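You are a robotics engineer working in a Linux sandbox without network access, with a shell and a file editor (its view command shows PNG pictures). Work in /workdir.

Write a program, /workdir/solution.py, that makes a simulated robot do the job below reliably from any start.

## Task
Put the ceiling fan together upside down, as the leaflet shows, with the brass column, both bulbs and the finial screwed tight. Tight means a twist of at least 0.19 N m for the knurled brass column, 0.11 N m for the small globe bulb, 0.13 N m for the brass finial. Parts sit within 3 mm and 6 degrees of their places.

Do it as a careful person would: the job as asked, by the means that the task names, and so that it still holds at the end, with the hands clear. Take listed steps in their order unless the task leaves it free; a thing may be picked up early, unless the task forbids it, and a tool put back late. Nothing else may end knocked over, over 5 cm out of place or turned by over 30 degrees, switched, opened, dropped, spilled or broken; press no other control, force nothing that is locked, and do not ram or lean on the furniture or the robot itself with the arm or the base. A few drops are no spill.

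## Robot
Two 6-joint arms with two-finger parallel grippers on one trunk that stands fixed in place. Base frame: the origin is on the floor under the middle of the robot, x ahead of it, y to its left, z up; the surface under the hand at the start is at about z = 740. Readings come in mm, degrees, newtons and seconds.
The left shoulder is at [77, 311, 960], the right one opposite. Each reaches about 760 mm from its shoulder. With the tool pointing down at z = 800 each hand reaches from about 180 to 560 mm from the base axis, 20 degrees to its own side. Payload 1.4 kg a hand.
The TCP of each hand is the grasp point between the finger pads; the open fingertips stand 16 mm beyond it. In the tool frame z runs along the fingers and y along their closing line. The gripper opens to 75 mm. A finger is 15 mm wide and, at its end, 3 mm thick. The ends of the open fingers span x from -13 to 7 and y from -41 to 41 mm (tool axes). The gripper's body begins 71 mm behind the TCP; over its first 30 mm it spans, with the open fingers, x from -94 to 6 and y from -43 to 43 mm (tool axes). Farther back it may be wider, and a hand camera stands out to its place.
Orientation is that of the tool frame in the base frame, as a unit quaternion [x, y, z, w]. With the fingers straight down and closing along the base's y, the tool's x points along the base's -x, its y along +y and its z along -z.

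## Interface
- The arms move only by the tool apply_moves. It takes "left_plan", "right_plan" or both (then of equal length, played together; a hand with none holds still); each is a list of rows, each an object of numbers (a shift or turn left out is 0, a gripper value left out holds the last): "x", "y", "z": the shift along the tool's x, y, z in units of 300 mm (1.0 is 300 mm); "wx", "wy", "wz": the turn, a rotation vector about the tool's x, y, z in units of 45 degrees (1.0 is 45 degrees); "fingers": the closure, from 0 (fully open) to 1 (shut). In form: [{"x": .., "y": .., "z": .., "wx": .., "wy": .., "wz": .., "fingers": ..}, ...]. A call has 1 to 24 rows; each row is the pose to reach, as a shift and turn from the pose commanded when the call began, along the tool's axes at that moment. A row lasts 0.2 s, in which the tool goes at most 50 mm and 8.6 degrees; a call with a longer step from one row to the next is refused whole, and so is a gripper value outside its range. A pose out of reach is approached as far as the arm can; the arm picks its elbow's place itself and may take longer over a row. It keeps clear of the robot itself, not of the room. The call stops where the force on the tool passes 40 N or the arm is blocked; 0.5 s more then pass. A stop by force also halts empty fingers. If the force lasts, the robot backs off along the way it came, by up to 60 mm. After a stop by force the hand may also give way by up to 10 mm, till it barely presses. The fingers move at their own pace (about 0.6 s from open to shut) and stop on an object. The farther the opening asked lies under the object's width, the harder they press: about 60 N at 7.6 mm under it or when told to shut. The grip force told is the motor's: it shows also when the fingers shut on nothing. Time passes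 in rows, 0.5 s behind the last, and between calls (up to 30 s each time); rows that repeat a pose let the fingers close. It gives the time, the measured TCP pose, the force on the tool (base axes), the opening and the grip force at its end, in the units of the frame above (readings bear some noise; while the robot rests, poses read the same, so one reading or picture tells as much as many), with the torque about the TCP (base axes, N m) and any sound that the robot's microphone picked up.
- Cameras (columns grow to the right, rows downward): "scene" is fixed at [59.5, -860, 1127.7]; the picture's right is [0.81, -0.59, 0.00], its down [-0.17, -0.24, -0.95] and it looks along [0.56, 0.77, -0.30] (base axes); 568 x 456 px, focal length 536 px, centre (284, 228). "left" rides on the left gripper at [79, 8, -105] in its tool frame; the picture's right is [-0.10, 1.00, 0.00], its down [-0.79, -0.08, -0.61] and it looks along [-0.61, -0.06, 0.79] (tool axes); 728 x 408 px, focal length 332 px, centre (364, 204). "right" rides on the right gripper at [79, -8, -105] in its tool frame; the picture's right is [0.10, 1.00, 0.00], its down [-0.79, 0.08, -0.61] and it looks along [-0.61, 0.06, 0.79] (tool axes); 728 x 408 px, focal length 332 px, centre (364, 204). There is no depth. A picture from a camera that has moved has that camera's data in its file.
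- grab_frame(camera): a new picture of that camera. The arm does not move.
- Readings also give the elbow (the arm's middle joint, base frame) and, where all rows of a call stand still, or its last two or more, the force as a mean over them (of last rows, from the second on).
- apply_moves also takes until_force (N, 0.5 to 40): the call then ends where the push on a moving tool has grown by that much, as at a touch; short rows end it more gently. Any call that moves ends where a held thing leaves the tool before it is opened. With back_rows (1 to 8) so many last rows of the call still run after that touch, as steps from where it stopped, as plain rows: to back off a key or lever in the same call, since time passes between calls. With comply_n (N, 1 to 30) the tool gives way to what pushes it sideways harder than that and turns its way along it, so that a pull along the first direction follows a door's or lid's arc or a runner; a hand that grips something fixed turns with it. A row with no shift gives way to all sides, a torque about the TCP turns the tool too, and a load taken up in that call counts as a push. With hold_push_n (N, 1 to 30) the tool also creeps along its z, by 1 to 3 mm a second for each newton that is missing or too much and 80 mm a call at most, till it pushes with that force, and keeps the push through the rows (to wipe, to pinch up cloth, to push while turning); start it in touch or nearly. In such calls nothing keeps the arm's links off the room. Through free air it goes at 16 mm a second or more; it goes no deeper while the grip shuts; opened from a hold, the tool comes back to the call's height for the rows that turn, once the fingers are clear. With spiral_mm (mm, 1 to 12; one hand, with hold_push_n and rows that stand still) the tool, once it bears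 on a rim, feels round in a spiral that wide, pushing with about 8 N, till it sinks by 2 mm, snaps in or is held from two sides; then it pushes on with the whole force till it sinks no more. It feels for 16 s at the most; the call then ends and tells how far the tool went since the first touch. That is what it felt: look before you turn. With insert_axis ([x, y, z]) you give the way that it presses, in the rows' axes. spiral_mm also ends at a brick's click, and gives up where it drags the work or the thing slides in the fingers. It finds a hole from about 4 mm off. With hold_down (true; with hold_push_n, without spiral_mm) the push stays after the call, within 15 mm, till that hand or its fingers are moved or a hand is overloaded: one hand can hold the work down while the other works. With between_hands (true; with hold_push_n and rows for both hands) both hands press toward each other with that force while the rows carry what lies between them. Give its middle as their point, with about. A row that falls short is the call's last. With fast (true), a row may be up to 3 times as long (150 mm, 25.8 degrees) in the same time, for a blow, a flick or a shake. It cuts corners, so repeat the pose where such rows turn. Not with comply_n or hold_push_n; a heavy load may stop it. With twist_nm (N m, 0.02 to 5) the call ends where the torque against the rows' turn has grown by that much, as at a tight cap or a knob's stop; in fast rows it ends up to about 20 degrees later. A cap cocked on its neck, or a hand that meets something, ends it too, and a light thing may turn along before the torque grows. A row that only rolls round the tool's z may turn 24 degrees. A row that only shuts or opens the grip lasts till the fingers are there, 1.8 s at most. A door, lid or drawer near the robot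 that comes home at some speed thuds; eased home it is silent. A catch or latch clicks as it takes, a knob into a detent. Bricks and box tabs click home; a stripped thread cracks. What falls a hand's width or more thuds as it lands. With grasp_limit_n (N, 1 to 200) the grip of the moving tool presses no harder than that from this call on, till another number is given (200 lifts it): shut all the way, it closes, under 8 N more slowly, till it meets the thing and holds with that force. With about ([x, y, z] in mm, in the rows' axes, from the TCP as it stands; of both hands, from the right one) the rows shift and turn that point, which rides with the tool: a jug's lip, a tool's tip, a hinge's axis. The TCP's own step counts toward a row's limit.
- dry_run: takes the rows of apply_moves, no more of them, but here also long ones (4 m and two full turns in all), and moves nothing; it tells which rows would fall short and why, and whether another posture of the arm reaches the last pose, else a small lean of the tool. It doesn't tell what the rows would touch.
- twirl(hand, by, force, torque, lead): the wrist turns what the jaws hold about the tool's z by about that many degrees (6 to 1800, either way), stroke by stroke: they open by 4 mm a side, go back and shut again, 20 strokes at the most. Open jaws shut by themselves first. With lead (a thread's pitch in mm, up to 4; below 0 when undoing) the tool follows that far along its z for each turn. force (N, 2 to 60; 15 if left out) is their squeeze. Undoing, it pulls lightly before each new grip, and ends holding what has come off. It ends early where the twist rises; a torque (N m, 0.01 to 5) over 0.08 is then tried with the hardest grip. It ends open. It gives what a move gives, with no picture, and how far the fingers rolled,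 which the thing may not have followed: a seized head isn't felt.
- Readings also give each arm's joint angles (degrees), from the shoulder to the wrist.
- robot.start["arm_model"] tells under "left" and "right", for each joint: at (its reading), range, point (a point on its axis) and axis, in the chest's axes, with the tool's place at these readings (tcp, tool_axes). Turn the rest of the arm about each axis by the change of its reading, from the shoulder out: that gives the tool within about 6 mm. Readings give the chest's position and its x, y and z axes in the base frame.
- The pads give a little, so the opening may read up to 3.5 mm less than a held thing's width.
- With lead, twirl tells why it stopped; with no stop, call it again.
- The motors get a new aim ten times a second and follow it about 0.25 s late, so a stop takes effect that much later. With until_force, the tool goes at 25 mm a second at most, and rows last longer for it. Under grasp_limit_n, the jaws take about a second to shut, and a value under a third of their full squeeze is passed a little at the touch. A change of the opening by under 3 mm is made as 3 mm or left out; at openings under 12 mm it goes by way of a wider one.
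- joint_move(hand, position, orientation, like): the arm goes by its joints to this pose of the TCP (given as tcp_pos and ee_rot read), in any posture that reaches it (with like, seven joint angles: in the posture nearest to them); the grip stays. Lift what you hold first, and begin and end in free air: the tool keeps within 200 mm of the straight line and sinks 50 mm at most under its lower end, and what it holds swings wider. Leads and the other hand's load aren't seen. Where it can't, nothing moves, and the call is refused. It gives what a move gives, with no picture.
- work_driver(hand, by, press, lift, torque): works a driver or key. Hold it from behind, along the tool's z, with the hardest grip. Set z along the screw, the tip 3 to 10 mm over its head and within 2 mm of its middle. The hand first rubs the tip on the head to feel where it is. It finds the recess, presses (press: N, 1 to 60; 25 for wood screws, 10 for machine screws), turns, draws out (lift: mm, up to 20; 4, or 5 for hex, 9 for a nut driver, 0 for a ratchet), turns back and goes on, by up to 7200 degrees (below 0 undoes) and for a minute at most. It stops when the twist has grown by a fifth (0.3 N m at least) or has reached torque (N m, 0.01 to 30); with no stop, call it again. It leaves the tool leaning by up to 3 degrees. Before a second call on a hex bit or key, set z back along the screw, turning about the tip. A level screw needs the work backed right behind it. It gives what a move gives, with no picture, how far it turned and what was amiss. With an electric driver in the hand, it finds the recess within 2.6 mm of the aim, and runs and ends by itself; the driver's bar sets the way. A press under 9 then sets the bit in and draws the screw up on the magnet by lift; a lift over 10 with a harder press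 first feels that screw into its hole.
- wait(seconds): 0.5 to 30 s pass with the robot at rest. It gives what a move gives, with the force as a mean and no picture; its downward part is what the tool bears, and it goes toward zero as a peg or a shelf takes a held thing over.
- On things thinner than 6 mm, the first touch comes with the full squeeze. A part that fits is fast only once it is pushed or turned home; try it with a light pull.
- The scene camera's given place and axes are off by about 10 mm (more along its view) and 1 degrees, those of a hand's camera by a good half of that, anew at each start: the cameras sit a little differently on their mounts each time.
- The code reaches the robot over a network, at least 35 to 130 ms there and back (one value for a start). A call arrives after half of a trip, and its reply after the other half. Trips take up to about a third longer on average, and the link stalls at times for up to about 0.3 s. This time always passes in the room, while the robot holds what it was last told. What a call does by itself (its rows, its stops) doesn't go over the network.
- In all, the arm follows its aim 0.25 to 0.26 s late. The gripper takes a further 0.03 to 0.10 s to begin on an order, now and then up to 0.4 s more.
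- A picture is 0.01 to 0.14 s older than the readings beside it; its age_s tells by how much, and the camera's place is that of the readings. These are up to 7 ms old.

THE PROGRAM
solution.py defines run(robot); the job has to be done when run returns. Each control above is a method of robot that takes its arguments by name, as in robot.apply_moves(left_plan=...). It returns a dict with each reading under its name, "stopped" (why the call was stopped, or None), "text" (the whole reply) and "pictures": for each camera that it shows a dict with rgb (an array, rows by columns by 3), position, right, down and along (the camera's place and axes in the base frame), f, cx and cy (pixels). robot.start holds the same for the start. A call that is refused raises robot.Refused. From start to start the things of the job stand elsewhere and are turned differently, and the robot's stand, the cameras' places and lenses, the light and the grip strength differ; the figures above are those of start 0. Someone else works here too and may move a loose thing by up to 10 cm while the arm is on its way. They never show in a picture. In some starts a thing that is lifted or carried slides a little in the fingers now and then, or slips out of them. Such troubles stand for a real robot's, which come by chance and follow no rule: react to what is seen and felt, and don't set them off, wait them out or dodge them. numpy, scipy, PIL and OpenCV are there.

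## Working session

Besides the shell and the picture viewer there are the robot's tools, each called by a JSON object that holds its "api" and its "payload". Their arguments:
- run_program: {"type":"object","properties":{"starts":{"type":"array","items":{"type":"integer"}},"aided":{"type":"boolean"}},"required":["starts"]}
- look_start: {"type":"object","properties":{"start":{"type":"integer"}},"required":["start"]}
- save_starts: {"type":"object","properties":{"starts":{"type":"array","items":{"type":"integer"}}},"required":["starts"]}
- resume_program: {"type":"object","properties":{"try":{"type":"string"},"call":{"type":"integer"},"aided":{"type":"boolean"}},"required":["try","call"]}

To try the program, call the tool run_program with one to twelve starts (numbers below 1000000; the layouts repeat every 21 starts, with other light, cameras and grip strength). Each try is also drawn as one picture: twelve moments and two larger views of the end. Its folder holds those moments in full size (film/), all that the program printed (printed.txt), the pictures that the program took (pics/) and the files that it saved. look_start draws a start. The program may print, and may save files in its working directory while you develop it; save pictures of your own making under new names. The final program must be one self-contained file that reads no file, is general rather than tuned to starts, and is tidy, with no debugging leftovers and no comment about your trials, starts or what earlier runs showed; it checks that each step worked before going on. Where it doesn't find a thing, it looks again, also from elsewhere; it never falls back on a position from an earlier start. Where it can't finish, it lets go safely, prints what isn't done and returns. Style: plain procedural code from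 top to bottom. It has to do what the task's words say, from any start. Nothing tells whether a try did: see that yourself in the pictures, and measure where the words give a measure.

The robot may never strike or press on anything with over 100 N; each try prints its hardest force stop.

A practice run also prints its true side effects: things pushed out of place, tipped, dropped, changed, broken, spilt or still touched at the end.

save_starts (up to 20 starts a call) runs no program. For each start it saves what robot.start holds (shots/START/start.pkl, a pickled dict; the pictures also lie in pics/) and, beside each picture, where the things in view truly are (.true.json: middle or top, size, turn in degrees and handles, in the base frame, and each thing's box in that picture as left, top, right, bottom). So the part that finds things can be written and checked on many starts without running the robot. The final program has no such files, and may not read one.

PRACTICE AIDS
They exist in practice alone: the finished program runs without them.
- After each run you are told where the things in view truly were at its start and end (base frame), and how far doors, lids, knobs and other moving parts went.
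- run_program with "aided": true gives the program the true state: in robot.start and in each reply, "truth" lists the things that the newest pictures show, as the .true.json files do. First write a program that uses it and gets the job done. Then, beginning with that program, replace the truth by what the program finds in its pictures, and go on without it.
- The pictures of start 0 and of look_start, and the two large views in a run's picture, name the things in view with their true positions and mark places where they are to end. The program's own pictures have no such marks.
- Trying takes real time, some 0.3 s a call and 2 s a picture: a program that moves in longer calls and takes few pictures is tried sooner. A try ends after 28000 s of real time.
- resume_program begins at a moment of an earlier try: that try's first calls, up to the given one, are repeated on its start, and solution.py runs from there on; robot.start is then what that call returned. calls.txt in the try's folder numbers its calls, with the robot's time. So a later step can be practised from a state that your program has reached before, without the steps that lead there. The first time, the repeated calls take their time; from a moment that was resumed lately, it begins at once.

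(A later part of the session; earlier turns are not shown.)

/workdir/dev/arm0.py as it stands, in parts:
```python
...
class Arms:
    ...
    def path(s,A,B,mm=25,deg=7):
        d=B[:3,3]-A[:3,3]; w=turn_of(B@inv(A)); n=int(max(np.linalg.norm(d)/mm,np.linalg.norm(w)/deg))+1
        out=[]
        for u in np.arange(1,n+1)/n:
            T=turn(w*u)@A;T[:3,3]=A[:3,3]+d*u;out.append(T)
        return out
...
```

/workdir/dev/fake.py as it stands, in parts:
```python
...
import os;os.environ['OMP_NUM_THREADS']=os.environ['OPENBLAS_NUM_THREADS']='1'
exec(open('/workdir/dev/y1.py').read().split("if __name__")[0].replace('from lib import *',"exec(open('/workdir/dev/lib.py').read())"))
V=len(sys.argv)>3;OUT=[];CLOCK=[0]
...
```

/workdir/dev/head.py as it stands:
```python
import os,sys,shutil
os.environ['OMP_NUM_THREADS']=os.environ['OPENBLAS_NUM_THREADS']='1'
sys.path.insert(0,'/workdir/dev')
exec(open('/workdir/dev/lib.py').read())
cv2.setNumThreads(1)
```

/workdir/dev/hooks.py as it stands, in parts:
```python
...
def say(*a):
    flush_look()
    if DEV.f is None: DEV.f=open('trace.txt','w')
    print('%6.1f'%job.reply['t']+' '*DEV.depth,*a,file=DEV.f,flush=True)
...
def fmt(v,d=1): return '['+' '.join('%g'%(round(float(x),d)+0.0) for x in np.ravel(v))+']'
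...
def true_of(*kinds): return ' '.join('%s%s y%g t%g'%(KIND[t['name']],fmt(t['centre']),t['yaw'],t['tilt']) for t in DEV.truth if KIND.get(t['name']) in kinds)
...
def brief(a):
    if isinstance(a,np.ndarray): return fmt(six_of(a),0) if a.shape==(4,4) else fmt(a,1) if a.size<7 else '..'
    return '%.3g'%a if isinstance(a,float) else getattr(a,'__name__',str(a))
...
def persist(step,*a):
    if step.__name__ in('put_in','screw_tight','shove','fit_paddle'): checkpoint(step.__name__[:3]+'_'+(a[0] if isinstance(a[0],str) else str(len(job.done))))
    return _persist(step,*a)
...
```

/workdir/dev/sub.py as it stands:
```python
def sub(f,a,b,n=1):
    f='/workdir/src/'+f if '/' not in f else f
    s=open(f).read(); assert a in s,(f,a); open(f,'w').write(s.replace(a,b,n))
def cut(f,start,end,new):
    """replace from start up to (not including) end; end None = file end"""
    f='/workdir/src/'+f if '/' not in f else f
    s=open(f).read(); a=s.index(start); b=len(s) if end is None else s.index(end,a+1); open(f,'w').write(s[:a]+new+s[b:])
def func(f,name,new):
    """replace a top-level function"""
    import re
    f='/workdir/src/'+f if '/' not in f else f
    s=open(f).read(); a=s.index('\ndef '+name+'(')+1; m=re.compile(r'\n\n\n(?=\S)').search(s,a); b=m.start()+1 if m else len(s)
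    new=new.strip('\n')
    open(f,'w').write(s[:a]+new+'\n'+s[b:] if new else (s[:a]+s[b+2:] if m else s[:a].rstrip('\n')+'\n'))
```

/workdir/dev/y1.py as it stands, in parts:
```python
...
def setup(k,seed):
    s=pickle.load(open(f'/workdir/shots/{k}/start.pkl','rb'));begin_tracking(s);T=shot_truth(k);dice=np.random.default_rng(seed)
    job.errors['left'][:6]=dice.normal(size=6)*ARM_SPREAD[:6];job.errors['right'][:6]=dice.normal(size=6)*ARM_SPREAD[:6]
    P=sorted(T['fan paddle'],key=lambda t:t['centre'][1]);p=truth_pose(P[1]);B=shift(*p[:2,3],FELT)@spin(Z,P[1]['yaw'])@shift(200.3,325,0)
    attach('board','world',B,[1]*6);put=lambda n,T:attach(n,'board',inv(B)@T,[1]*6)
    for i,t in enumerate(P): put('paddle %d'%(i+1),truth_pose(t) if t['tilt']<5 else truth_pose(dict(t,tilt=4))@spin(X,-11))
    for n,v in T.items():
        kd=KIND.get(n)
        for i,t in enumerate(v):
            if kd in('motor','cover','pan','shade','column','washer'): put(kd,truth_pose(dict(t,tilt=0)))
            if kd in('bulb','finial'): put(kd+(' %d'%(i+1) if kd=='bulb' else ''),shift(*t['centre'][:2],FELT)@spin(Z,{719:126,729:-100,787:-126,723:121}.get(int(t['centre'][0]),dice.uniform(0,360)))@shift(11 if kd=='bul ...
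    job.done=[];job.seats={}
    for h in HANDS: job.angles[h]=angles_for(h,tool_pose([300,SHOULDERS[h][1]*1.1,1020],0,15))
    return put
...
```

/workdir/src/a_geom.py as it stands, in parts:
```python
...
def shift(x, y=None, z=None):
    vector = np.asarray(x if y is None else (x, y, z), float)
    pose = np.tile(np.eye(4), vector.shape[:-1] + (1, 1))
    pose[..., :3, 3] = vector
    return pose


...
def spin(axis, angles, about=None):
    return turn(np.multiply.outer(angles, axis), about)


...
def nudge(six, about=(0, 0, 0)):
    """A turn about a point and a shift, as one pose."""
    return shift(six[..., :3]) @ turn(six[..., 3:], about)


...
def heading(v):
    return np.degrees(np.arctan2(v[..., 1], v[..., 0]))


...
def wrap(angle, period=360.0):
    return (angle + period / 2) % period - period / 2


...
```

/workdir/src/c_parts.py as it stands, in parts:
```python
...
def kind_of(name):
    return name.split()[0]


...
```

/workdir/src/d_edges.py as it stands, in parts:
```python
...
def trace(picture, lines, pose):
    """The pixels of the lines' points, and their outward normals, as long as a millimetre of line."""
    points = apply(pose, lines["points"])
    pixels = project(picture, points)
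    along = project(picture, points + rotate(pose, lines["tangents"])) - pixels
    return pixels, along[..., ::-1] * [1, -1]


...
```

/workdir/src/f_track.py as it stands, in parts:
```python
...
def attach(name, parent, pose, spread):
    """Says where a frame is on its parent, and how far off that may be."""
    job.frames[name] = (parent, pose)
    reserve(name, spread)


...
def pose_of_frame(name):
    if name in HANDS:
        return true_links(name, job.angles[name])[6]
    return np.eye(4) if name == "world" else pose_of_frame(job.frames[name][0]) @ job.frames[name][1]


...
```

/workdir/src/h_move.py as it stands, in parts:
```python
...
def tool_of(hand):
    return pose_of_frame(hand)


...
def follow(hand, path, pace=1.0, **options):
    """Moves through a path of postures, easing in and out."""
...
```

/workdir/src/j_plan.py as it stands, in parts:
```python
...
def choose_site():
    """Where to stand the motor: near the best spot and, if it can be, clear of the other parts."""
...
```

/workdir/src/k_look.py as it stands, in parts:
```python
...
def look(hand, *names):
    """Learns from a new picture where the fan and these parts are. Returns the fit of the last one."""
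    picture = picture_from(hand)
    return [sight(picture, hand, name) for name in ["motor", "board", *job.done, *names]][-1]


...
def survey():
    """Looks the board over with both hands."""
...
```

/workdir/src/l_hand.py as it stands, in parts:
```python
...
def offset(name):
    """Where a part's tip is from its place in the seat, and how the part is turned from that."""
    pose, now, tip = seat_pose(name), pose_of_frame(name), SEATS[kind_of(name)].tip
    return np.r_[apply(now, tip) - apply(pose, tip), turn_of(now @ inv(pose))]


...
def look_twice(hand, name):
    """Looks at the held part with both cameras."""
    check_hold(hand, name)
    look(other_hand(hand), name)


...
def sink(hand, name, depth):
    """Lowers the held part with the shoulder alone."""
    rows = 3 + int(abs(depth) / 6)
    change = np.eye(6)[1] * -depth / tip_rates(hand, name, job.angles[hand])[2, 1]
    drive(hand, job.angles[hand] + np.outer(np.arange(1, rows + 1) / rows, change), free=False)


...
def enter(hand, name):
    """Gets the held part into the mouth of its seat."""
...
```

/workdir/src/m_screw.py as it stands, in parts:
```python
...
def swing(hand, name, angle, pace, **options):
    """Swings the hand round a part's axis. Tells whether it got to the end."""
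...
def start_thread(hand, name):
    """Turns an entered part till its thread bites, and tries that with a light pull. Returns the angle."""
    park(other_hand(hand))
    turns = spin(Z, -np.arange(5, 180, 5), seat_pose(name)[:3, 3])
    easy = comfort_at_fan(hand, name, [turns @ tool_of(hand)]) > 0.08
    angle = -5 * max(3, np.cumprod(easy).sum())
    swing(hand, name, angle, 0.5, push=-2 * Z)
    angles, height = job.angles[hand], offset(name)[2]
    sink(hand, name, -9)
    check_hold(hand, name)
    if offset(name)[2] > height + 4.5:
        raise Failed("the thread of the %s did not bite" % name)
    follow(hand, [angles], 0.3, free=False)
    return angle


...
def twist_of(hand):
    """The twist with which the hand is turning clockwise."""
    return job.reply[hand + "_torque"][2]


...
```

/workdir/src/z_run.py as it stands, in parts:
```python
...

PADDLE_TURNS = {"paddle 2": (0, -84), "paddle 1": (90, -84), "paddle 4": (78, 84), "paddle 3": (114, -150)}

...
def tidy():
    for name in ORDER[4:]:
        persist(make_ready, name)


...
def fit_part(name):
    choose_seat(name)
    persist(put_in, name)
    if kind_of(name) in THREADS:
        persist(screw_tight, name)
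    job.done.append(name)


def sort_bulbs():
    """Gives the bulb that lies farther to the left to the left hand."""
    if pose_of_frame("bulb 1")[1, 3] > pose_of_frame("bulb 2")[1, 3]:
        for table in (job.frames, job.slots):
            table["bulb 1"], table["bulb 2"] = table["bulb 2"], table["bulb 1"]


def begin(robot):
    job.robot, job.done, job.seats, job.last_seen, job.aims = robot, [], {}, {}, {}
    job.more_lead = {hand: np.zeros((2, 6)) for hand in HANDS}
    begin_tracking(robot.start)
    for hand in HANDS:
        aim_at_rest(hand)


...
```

View /workdir/v/m.png

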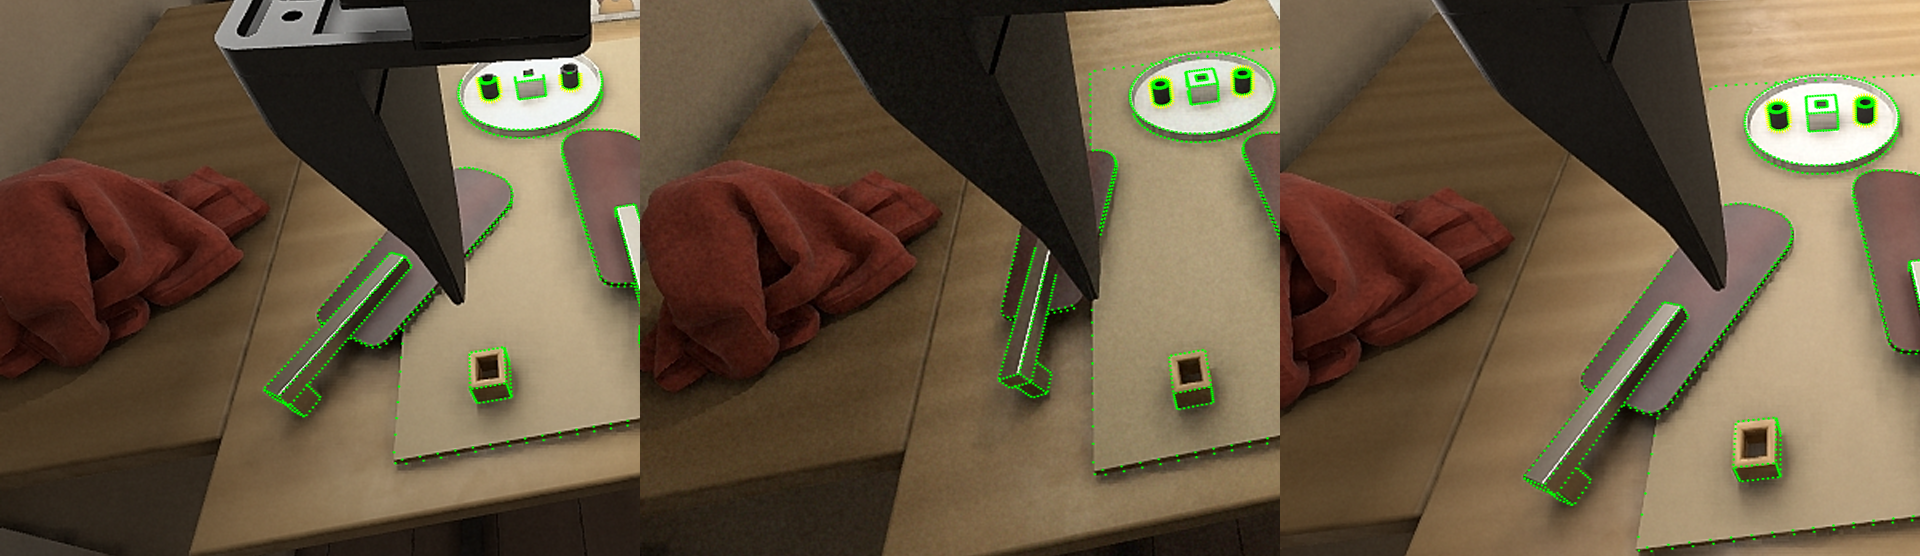

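```bash
cd /workdir; python - <<'EOF'
import sys;sys.path.insert(0,'dev')
from sub import *
sub('z_run.py','''PADDLE_TURNS = {"paddle 2": (0, -84), "paddle 1": (90, -84), "paddle 4": (78, 84), "paddle 3": (114, -150)}''','''PADDLE_TURNS = {"paddle 2": (0, -84), "paddle 1": (90, -84), "paddle 3": (78, 84), "paddle 4": (114, -150)}''')
sub('m_screw.py','max(3, np.cumprod(easy).sum())','max(1, np.cumprod(easy).sum())')
sub('/workdir/dev/y1.py',"    for n,v in T.items():","    L={0:[-188.2,591.8,14.7,-10.4,5.6,-34.2],4:[-174,564.5,14.9,-21.4,3.9,-6.5],20:[-204,569.4,14.3,-11.4,4.9,-26.3]}\n    if k in L: attach('paddle 4','board',nudge(np.array(L[k])),[1]*6)\n    for n,v in T.items():")
EOF
cat > solution.py <<'EOF'
exec(open('/workdir/dev/head.py').read())
def tighten(hand,name,tight):
    look(hand,name);say('TIGHTEN',fmt(offset(name)),true_of('motor',kind_of(name)))
    for tw in (0.1,0.15,0.2,0.25,0.3,0.3):
        y=heading(tool_of(hand)[:3,1])
        swing(hand,name,-3,0.15,twist=-tw);look(hand,name);say('  twist',tw,'went %.1f'%(heading(tool_of(hand)[:3,1])-y),true_of('motor',kind_of(name)))
        if tw==0.15 and twist_of(hand)<0.1: return False
    follow(hand,[job.angles[hand]],free=False)
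    return True
def hands_for(name): return HANDS
def choose_seat(name):
    own, bearing = SEATS[kind_of(name)], heading(pose_of_frame("motor")[:3, 0])
    pose = shift(own.height * Z)
    if name == "pan": pose = pose @ spin(Z, -90 * round(bearing / 90))
    if kind_of(name) == "bulb": pose = pose @ shift(np.sign(pose_of_frame("pan")[1, 1]) * (1 if name=='bulb 2' else -1) * LAMP_AT * Y)
    job.seats[name] = (own.carrier, pose)
_st=start_thread
def start_thread(hand,name):
    angles, height = job.angles[hand], offset(name)[2]
    sink(hand,name,-6);look_twice(hand,name);say('PULL BEFORE TURNING rose %.1f'%(offset(name)[2]-height),true_of(kind_of(name)))
    if offset(name)[2]>height+2: enter(hand,name)
    else: follow(hand, [angles], 0.3, free=False)
    return _st(hand,name)
exec(compile(open('/workdir/dev/hooks.py').read(),'hooks','exec'))
_sw=swing_to
def swing_to(h,n,*a): _sw(h,n,*a);say('at start',fmt(offset(n)),true_of('motor',kind_of(n)))
def body(robot):
    begin(robot);survey()
    for name in NAMES: persist(find,name)
    sort_bulbs();choose_site();say('site',brief(job.site))
    tidy()
    b=heading(pose_of_frame('motor')[:3,0]);persist(shove,job.site@spin(Z,b+wrap(75-b,90)))
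    for name in ORDER[4:]: fit_part(name)
    persist(clear_hands)
_go=run
def run(robot): _go(robot,body)
EOF
```

```text
(no output)
```

{"api": "run_program", "payload": {"starts": [12,15,17], "aided": true}}

```text
start 12: the program ran to its end; ended at 406 s after 257 calls; force stops 0; side effects: fan column is still touched; picture: runs/015_start12/film.png
truly, at the start (base frame, mm): ceiling fan motor middle [515.0, 1.0, 835.0], turned -89.0 degrees; fan paddle middle [450.0, 450.0, 764.0], turned 1.0 degrees; fan paddle middle [452.0, 325.0, 764.0], turned 1.0 degrees; fan paddle middle [462.0, -325.0, 764.0], turned 1.0 degrees; fan paddle middle [464.0, -450.0, 764.0], turned 1.0 degrees; hub cover middle [512.0, 186.0, 766.0], turned -89.0 degrees; lamp pan middle [684.0, 394.0, 762.0], turned -89.0 degrees; amber lamp shade middle [696.0, -386.0, 801.0], turned -89.0 degrees; thick black washer middle [332.0, -42.0, 753.0], turned 159.0 degrees; knurled brass column middle [344.0, 43.0, 799.0], turned -89.0 degrees; small globe bulb middle [407.0, -213.0, 761.0], turned -128.0 degrees; small globe bulb middle [540.0, -165.0, 761.0], turned -117.0 degrees; brass finial middle [492.0, -115.0, 761.0], turned -27.0 degrees; tan felt board middle [535.0, 1.0, 756.0], turned -89.0 degrees
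truly, at the end (base frame, mm): ceiling fan motor middle [494.0, 4.0, 835.0], turned -104.0 degrees; fan paddle middle [450.0, 450.0, 764.0], turned 1.0 degrees; fan paddle middle [452.0, 325.0, 764.0], turned 1.0 degrees; fan paddle middle [462.0, -325.0, 764.0], turned 1.0 degrees; fan paddle middle [464.0, -450.0, 764.0], turned 1.0 degrees; hub cover middle [494.0, 3.0, 867.0], turned -113.0 degrees; lamp pan middle [494.0, 4.0, 897.0], turned -104.0 degrees; amber lamp shade middle [696.0, -386.0, 801.0], turned -89.0 degrees; thick black washer middle [356.0, -265.0, 753.0], turned 132.0 degrees; knurled brass column middle [494.0, 4.0, 969.0], turned -146.0 degrees; small globe bulb middle [407.0, -213.0, 761.0], turned -128.0 degrees; small globe bulb middle [348.0, -377.0, 761.0], turned -166.0 degrees; brass finial middle [354.0, -189.0, 761.0], turned -69.0 degrees; tan felt board middle [535.0, 1.0, 756.0], turned -89.0 degrees; ceiling fan leaflet middle [919.0, -56.0, 873.0], turned -92.0 degrees
CRASH TypeError("drive() got an unexpected keyword argument 'twist_nm'")

start 15: the program ran to its end; ended at 794 s after 565 calls; force stops 0; side effects: fan column is still touched; picture: runs/015_start15/film.png
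truly, at the start (base frame, mm): ceiling fan motor middle [515.0, 0.0, 835.0], turned -90.0 degrees; fan paddle middle [457.0, 450.0, 764.0], turned 0.0 degrees; fan paddle middle [457.0, 325.0, 764.0], turned 0.0 degrees; fan paddle middle [457.0, -325.0, 764.0], turned 0.0 degrees; fan paddle middle [457.0, -450.0, 764.0], turned 0.0 degrees; hub cover middle [515.0, 185.0, 766.0], turned -90.0 degrees; lamp pan middle [690.0, 390.0, 762.0], turned -90.0 degrees; amber lamp shade middle [714.0, -389.0, 801.0], turned 148.0 degrees; thick black washer middle [360.0, -54.0, 753.0], turned -143.0 degrees; knurled brass column middle [345.0, 45.0, 799.0], turned -90.0 degrees; small globe bulb middle [503.0, -250.0, 761.0], turned -54.0 degrees; small globe bulb middle [677.0, -194.0, 761.0], turned 22.0 degrees; brass finial middle [341.0, -135.0, 761.0], turned -150.0 degrees
truly, at the end (base frame, mm): ceiling fan motor middle [483.0, 9.0, 835.0], turned -104.0 degrees; fan paddle middle [457.0, 449.0, 764.0], turned 0.0 degrees; fan paddle middle [457.0, 324.0, 764.0], turned 0.0 degrees; fan paddle middle [457.0, -326.0, 764.0], turned 0.0 degrees; fan paddle middle [457.0, -451.0, 764.0], turned 0.0 degrees; hub cover middle [483.0, 9.0, 867.0], turned -119.0 degrees; lamp pan middle [483.0, 9.0, 897.0], turned -103.0 degrees; amber lamp shade middle [714.0, -390.0, 801.0], turned 148.0 degrees; thick black washer middle [393.0, -185.0, 753.0], turned -153.0 degrees; knurled brass column middle [483.0, 9.0, 969.0], turned -140.0 degrees; small globe bulb middle [343.0, -229.0, 761.0], turned -160.0 degrees; small globe bulb middle [391.0, -254.0, 761.0], turned -45.0 degrees; brass finial middle [356.0, -388.0, 761.0], turned 103.0 degrees; tan felt board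 middle [535.0, -1.0, 756.0], turned -90.0 degrees
CRASH TypeError("drive() got an unexpected keyword argument 'twist_nm'")

start 17: the program ran to its end; ended at 618 s after 460 calls; force stops 0; side effects: none; picture: runs/015_start17/film.png
truly, at the start (base frame, mm): ceiling fan motor middle [515.0, 0.0, 835.0], turned -90.0 degrees; fan paddle middle [457.0, 450.0, 764.0], turned 0.0 degrees; fan paddle middle [457.0, 325.0, 764.0], turned 0.0 degrees; fan paddle middle [457.0, -325.0, 764.0], turned 0.0 degrees; fan paddle middle [457.0, -450.0, 764.0], turned 0.0 degrees; hub cover middle [515.0, 185.0, 766.0], turned -90.0 degrees; lamp pan middle [690.0, 390.0, 762.0], turned -90.0 degrees; amber lamp shade middle [727.0, -340.0, 801.0], turned 19.0 degrees; thick black washer middle [312.0, -26.0, 753.0], turned 169.0 degrees; knurled brass column middle [345.0, 45.0, 799.0], turned -90.0 degrees; small globe bulb middle [459.0, -225.0, 761.0], turned 158.0 degrees; small globe bulb middle [667.0, -55.0, 761.0], turned 2.0 degrees; brass finial middle [332.0, -121.0, 761.0], turned 49.0 degrees; tan felt board middle [535.0, 0.0, 756.0], turned -90.0 degrees
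truly, at the end (base frame, mm): ceiling fan motor middle [470.0, 10.0, 835.0], turned -104.0 degrees; fan paddle middle [457.0, 450.0, 764.0], turned 0.0 degrees; fan paddle middle [457.0, 325.0, 764.0], turned 0.0 degrees; fan paddle middle [457.0, -325.0, 764.0], turned 0.0 degrees; fan paddle middle [457.0, -450.0, 764.0], turned 0.0 degrees; hub cover middle [470.0, 9.0, 867.0], turned -108.0 degrees; lamp pan middle [470.0, 10.0, 897.0], turned -103.0 degrees; amber lamp shade middle [727.0, -341.0, 801.0], turned 19.0 degrees; thick black washer middle [312.0, -27.0, 753.0], turned 169.0 degrees; knurled brass column middle [291.0, 79.0, 761.0], turned -126.0 degrees; small globe bulb middle [459.0, -225.0, 761.0], turned 158.0 degrees; small globe bulb middle [351.0, -214.0, 761.0], turned 74.0 degrees; brass finial middle [351.0, 391.0, 761.0], turned 106.0 degrees
CRASH Failed('the column is out of reach')
```

```bash
cd /workdir; cat > dev/tr.sh <<'EOF'
# tr.sh run [from to] : trace without looks
awk -v a=${2:-0} -v b=${3:-99999} '$1+0>=a && $1+0<=b' /workdir/runs/$1/trace.txt | grep -v -E '^ *[0-9.]+ +#' | cut -c1-${4:-170}
EOF
for r in 12 15 17; do echo == $r; grep -E 'FAILED|STOPPED|SOUND|CHECK|forget|PULL|END|plan_move' runs/015_start$r/trace.txt | cut -c1-150; done
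```

```text
== 12
  33.0 = plan_move bulb 2 right -> [310 -379 755 11 73 -15]
  70.8 = plan_move washer right -> [340 91 750 0 0 24]
 105.1 = plan_move washer right -> [342 -269 750 0 0 -54]
 143.5 = plan_move finial right -> [327 -196 762 -17 89 17]
 174.4 CHECKPOINT sho_0 call 109 cpu 35 real 604
 200.2  STOPPED stopped in row 9 (right hand): the arm was blocked; the commanded pose is now the measured one
 201.0  FAILED in shove : the right arm was stopped: stopped in row 9 (right hand): the arm was blocked; the commanded pose is now the measured one
 209.4 CHECKPOINT put_cover call 131 cpu 38 real 755
 259.9 CHECKPOINT put_pan call 166 cpu 42 real 941
 318.6 CHECKPOINT put_column call 205 cpu 47 real 1213
 358.2  PULL BEFORE TURNING rose 0.5 column[494 4 969] y-72 t0
 384.3 CHECKPOINT scr_column call 246 cpu 53 real 1722
 406.0 END ['cover', 'pan'] cpu 54 real 1828
== 15
  37.3 = plan_move bulb 1 right -> [323 -251 755 -29 70 38]
  69.5 = plan_move bulb 2 right -> [394 -283 755 -63 54 84]
 103.5 = plan_move bulb 2 None -> 
 103.5 = plan_move washer right -> [389 -185 750 0 0 -11]
 137.4 = plan_move finial right -> [333 -392 762 -10 90 10]
 173.3 CHECKPOINT sho_0 call 102 cpu 32 real 554
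 302.2  FAILED in shove : the motor can't be brought into place
 309.1  = forget bulb 2
 419.1  FAILED in shove : the motor can't be brought into place
 526.9  FAILED in shove : the motor can't be brought into place
 599.7 CHECKPOINT put_cover call 441 cpu 68 real 2995
 646.9 CHECKPOINT put_pan call 476 cpu 72 real 3282
 710.2 CHECKPOINT put_column call 515 cpu 77 real 3611
 752.1  PULL BEFORE TURNING rose 1.0 column[483 9 969] y-60 t0
 779.2 CHECKPOINT scr_column call 555 cpu 83 real 4185
 794.3 END ['cover', 'pan'] cpu 84 real 4242
== 17
  35.3 = plan_move bulb 2 right -> [353 -422 755 -47 63 63]
  76.9 = plan_move bulb 2 right -> [354 -192 755 49 62 -65]
 115.6 = plan_move finial left -> [351 385 760 -13 89 13]
 153.0 CHECKPOINT sho_0 call 90 cpu 26 real 500
 290.2  FAILED in shove : the motor can't be brought into place
 396.4  FAILED in shove : the motor can't be brought into place
 490.4 CHECKPOINT put_cover call 360 cpu 54 real 2537
 535.1 CHECKPOINT put_pan call 394 cpu 57 real 2825
 581.7 CHECKPOINT put_column call 426 cpu 62 real 3081
 602.4   STOPPED stopped in row 6 (left hand): the held thing left the tool; the commanded pose is now the measured one
 603.2   FAILED in take : the left arm was stopped: stopped in row 6 (left hand): the held thing left the tool; the commanded pose is now the measured
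 603.2  = forget column
 608.3  = plan_move column None -> 
 608.3  FAILED in put_in : the column is out of reach
 612.1  = plan_move column None -> 
 612.1  FAILED in put_in : the column is out of reach
 612.1  = plan_move column None -> 
 612.1  FAILED in put_in : the column is out of reach
 612.1  = plan_move column None -> 
 612.1  FAILED in put_in : the column is out of reach
 612.1  = plan_move column None -> 
 612.1  FAILED in put_in : the column is out of reach
 612.1  = plan_move column None -> 
 612.1  FAILED in put_in : the column is out of reach
 612.1  = plan_move column None -> 
 612.1  FAILED in put_in : the column is out of reach
 612.1  = plan_move column None -> 
 612.1  FAILED in put_in : the column is out of reach
 612.1 END ['cover', 'pan'] cpu 71 real 3250
```

```bash
cd /workdir; bash dev/tr.sh 015_start15 170 305 200; bash dev/tr.sh 015_start12 170 210 200
```

```text
 173.3 CHECKPOINT sho_0 call 102 cpu 32 real 554
 173.3 > shove [478 0 749 0 0 -15]
 188.7  = close_on F[-1.4 -0.2 0.1] M[-0.16 -0.09 -0.13] o11.9 g54 [83.9 0.3 92.8 -0.1 -135.8 0.3] motor[515 0 835] y-90 t0
 219.9  = close_on F[-0.7 -0.1 -0.1] M[-0.05 -0.03 0.06] o11.9 g54 [81.1 -0.3 94.2 0 -136.2 -0.2] motor[481 12 835] y-102 t0
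 240.1  = close_on F[-0.6 0.5 -0.2] M[-0.27 -0.16 -0.01] o11.9 g54 [81.2 -0.5 92.2 0.2 -136.2 -0.4] motor[482 11 835] y-103 t0
 260.2  = close_on F[-1.1 0.9 0.4] M[-0.27 -0.15 -0.01] o11.9 g54 [84.8 -0.4 93.5 0.1 -135.8 -0.3] motor[482 11 835] y-103 t0
 278.4  = close_on F[-0.6 0.2 -0.1] M[-0.09 -0.05 0] o11.9 g54 [82.8 -0.1 93.1 0.4 -136 -0.2] motor[483 10 835] y-104 t0
 294.5  = close_on F[-1.3 1.2 0.4] M[-0.28 -0.08 -0.06] o11.9 g54 [84.3 -0.8 93.2 0.1 -135.9 -0.5] motor[483 10 835] y-104 t0
 302.2  FAILED in shove : the motor can't be brought into place
 302.2 > clear_hands 
 174.4 CHECKPOINT sho_0 call 109 cpu 35 real 604
 174.4 > shove [478 0 749 0 0 -15]
 189.9  = close_on F[-0.3 -0.7 0.7] M[0.47 0.06 0.11] o11.9 g59 [82.1 0.4 93.4 -0.1 -136 0.3] motor[515 1 835] y-89 t0
 200.2  STOPPED stopped in row 9 (right hand): the arm was blocked; the commanded pose is now the measured one
 201.0  FAILED in shove : the right arm was stopped: stopped in row 9 (right hand): the arm was blocked; the commanded pose is now the measured one
 201.0 > clear_hands 
 209.4 > shove [478 0 749 0 0 -15]
 209.4 CHECKPOINT put_cover call 131 cpu 38 real 755
 209.4 > put_in cover
 209.4  = best_fitting_grasp 0.97 left [494 184 778 20 132 -9]
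 209.4  > take left cover [-6 2 28 17 131 -8]
```

```bash
cd /workdir; bash dev/tr.sh 015_start12 209 410 170
```

```text
 209.4 > shove [478 0 749 0 0 -15]
 209.4 CHECKPOINT put_cover call 131 cpu 38 real 755
 209.4 > put_in cover
 209.4  = best_fitting_grasp 0.97 left [494 184 778 20 132 -9]
 209.4  > take left cover [-6 2 28 17 131 -8]
 221.7   = close_on F[0.5 -0.2 0] M[0.06 0.02 -0.03] o53.0 g60 [15.7 0 23 -17 -131.3 7.6] motor[494 4 835] y-104 t0 cover[512 186 766] y-89 t0
 232.2  > enter left cover
 234.5   = look_twice [1.7 -4 84.1 -1.4 -1.5 0] F[-0.5 0.4 -1.1] M[-0.03 -0.01 0] o53.0 g60
 237.8   = settle [-0.18 -0.28 0.36 -0.99 -0.03 -0.07][1.3 -2.8 81 -1 -1.4 0]
 240.4   = settle [-0.24 -0.27 0.42 -0.77 -0.13 -0.17][0.2 -2.4 79.8 -0.8 -1.1 0]
 243.0   = settle [0.18 -0.15 -0.18 -0.13 0.23 0.21][2.2 -0.2 81.3 -0.7 -1 0]
 243.0   = look_twice [2.5 0 81.2 -0.7 -1.1 0] F[-0.2 -0.1 -1] M[-0.03 0 0.01] o53.0 g60
 245.9   = settle [0.03 -0.01 0.05 -0.22 0.11 -0.01][1 -0.7 80.7 -0.9 -0.7 0]
 245.9   = line_up [1 -0.7 80.7 -0.9 -0.7 0] F[-1.1 -0.6 -1.8] M[-0.01 0 0] o53.0 g60
 248.1   = sink [-0.1 0.1 63.3 0.2 0.9 0] F[-0.2 -0.1 -1.4] M[-0.01 0.01 0.03] o53.0 g60
 248.1   = look_twice [-0.2 0 63.2 0.3 0.9 0] F[-0.2 -0.1 -1.4] M[-0.01 0.01 0.03] o53.0 g60
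 255.7  = look_twice [0.9 -0.7 0.3 -0.1 -0.2 0] F[-2.1 1.6 2.8] M[0.06 0.14 0.01] o53.0 g60
 255.7  = lower [0.9 -0.7 0.3 -0.1 -0.2 0] F[-2.1 1.6 2.8] M[0.06 0.14 0.01] o53.0 g60
 259.9  = let_go [0.7 -0.5 0.4 0 0 0] F[1.4 -0.4 0] M[0.03 0.01 0.01] o66.0 g0 motor[494 4 835] y-104 t0 cover[494 4 867] y-112 t0
 259.9 CHECKPOINT put_pan call 166 cpu 42 real 941
 259.9 > put_in pan
 259.9  = best_fitting_grasp 0.67 left [667 389 767 -1 133 1]
 259.9  > take left pan [-6 0 20 0 132 0]
 279.9   = close_on F[0.4 0.3 0.2] M[-0.11 0.03 -0.03] o31.6 g60 [12.4 0 18 0.2 -131.8 -0.1] motor[494 4 835] y-104 t0 pan[684 394 762] y-89 t0
 293.1  > enter left pan
 295.3   = look_twice [0.7 -3 48.7 -1.3 -1.4 0.4] F[-0.3 -0.3 -2.7] M[-0.04 -0.01 -0.03] o31.6 g60
 298.6   = settle [-0.21 0.02 0.44 -0.43 0.15 -0.17][-1.3 -2.2 42.6 -0.7 -0.5 -0.2]
 301.2   = settle [-0.13 -0.24 -0.02 -0.22 -0.05 -0.27][0.6 -2.1 47.5 -1 -1 0.1]
 301.2   = look_twice [0.3 -2.6 47.7 -1 -1 -0.1] F[-0.2 -0.9 -0.8] M[-0.02 0 0.01] o31.6 g60
 304.4   = settle [0.05 -0.02 -0.04 -0.26 -0.04 0][1.8 -0.7 48.6 -0.8 -1.3 0.4]
 306.8   = settle [-0.03 0 0 0.07 0.01 -0.1][0.1 -0.6 47.4 -0.7 -0.9 0.3]
 306.8   = line_up [0.1 -0.6 47.4 -0.7 -0.9 0.3] F[-0.7 -0.5 -1.6] M[0.01 0 0] o31.6 g59
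 309.1   = sink [-1.3 0.2 27.8 0.7 0.8 0.3] F[0.8 -0.4 -1.4] M[0 0.01 0.01] o31.6 g60
 309.1   = look_twice [-1.4 0.4 27.4 0.9 0.8 0.2] F[0.8 -0.4 -1.4] M[0 0.01 0.01] o31.6 g60
 314.1  = look_twice [0.6 0.1 0.7 0.1 -0.1 0] F[-2.7 -0.1 2.4] M[0.13 0.09 0.02] o31.6 g60
 314.1  = lower [0.6 0.1 0.7 0.1 -0.1 0] F[-2.7 -0.1 2.4] M[0.13 0.09 0.02] o31.6 g60
 318.6  = let_go [0.2 0.1 0.6 0.1 0 0.4] F[0.5 0.7 -0.8] M[-0.01 0.01 -0.04] o43.5 g0 motor[494 4 835] y-104 t0 pan[494 4 897] y-104 t0
 318.6 CHECKPOINT put_column call 205 cpu 47 real 1213
 318.6 > put_in column
 318.6  = best_fitting_grasp 0.95 left [329 43 785 55 124 -24]
 318.6  > take left column [-2 2 32 51 124 -23]
 336.4   = close_on F[0.1 0.4 0.1] M[0.01 0.03 -0.02] o23.1 g60 [20.2 0.1 24.6 -51.2 -124 22.8] motor[494 4 835] y-104 t0 column[344 44 799] y-89 t0
 347.3  > enter left column
 349.4   = look_twice [1.4 -2.1 21.3 -0.9 -1.1 0] F[0.5 -1.2 -0.5] M[0.01 0 -0.01] o22.8 g60
 352.7   = settle [0.01 -0.22 0.32 -0.29 0 -0.13][0.2 -0.2 19.2 -0.7 -0.8 0]
 352.7   = look_twice [0.1 -0.7 19.5 -0.6 -0.6 0] F[-1.2 0.4 -2.2] M[0 -0.02 0.01] o22.8 g60
 352.7   = line_up [0.1 -0.7 19.5 -0.6 -0.6 0] F[-1.2 0.4 -2.2] M[0 -0.02 0.01] o22.8 g60
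 355.5   = sink [-1.1 -0.8 10 0.1 0.2 0] F[-1.3 1.3 0.1] M[0.02 0.1 0.01] o22.8 g60
 355.5   = look_twice [-0.3 0.2 10.1 0 -0.1 0] F[-1.3 1.3 0.1] M[0.02 0.1 0.01] o22.8 g60
 358.2  = sink [0.5 1.3 10.7 -0.1 -0.1 0] F[0.9 -0.8 -3.6] M[0 -0.01 0.01] o22.8 g60
 358.2  = look_twice [0.1 1 10.5 -0.1 -0.2 0] F[0.9 -0.8 -3.6] M[0 -0.01 0.01] o22.8 g60
 358.2  PULL BEFORE TURNING rose 0.5 column[494 4 969] y-72 t0
 371.6  = swing True -75 yaw -103.7 [-1.5 0.6 10.3 -0.1 0.1 0] F[1.5 -1.4 1] M[-0.11 0.18 0.01] o22.8 g60
 373.6  = sink [-0.8 1.8 11.2 -0.3 0 0] F[3.6 -1.5 -0.4] M[0.24 0.34 -0.01] o22.8 g60
 375.6  = start_thread [0.4 1.5 9.8 -0.3 -0.2 0] F[2.1 -1.2 1.1] M[0.17 0.25 0.03] o22.8 g60
 381.7  = swing True 75 yaw -28.0 [-0.1 0.2 9.3 0 0 0] F[-0.7 -0.9 0.2] M[-0.04 0.03 0.01] o36.0 g0
 384.3  = let_go [0 0.1 9.2 -0.1 -0.1 0] F[1.8 -1.6 1.4] M[-0.02 -0.01 0.03] o36.0 g0 motor[494 4 835] y-104 t0 column[494 4 969] y-146 t0
 384.3 CHECKPOINT scr_column call 246 cpu 53 real 1722
 384.3 > screw_tight column
 384.3  = best_stroke right 145 deg pitch 48
 403.2  at start [0.4 0.1 9.3 0 -0.1 0] motor[494 4 835] y-104 t0 column[494 4 969] y-146 t0
 406.0  = close_on F[0 0 -0.6] M[0.05 -0.08 -0.02] o23.5 g17 [9.7 -0.4 15.8 158.9 -20.7 -69.5] motor[494 4 835] y-104 t0 column[494 4 969] y-146 t0
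 406.0 CRASH Traceback (most recent call last):
 406.0 END ['cover', 'pan'] cpu 54 real 1828
```

```bash
cd /workdir; ls; wc -l src/*.py dev/*.py
```

```text
dev
old
pics
runs
shots
solution.py
src
start0
v
    95 src/a_geom.py
   152 src/b_shapes.py
   123 src/c_parts.py
   147 src/d_edges.py
    45 src/e_kin.py
   216 src/f_track.py
   139 src/g_room.py
   134 src/h_move.py
   100 src/i_find.py
   264 src/j_plan.py
   118 src/k_look.py
   254 src/l_hand.py
    65 src/m_screw.py
   154 src/z_run.py
    23 dev/aims.py
    63 dev/arm0.py
    54 dev/ba.py
    12 dev/d1.py
    18 dev/d2.py
    13 dev/d3.py
   112 dev/exp1.py
    63 dev/exp2.py
    50 dev/fake.py
    30 dev/fing.py
    45 dev/fing2.py
    42 dev/fing3.py
     5 dev/head.py
    83 dev/hooks.py
    47 dev/kin.py
    78 dev/lib.py
    34 dev/models0.py
    20 dev/mont.py
    19 dev/show.py
    14 dev/sub.py
    16 dev/t1.py
    26 dev/t2.py
    30 dev/t3.py
    40 dev/t4.py
    29 dev/t5.py
    15 dev/t6.py
    20 dev/t7.py
    25 dev/t8.py
    12 dev/t9.py
     8 dev/u1.py
    28 dev/u2.py
     8 dev/u3.py
    18 dev/u4.py
     6 dev/u5.py
     8 dev/u6.py
    25 dev/util.py
    10 dev/w1.py
    30 dev/w2.py
    12 dev/w3.py
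    10 dev/x1.py
    35 dev/x2.py
     9 dev/x3.py
    20 dev/x4.py
    20 dev/x5.py
    18 dev/x6.py
    56 dev/y1.py
    25 dev/y2.py
    15 dev/y3.py
  3405 total
```

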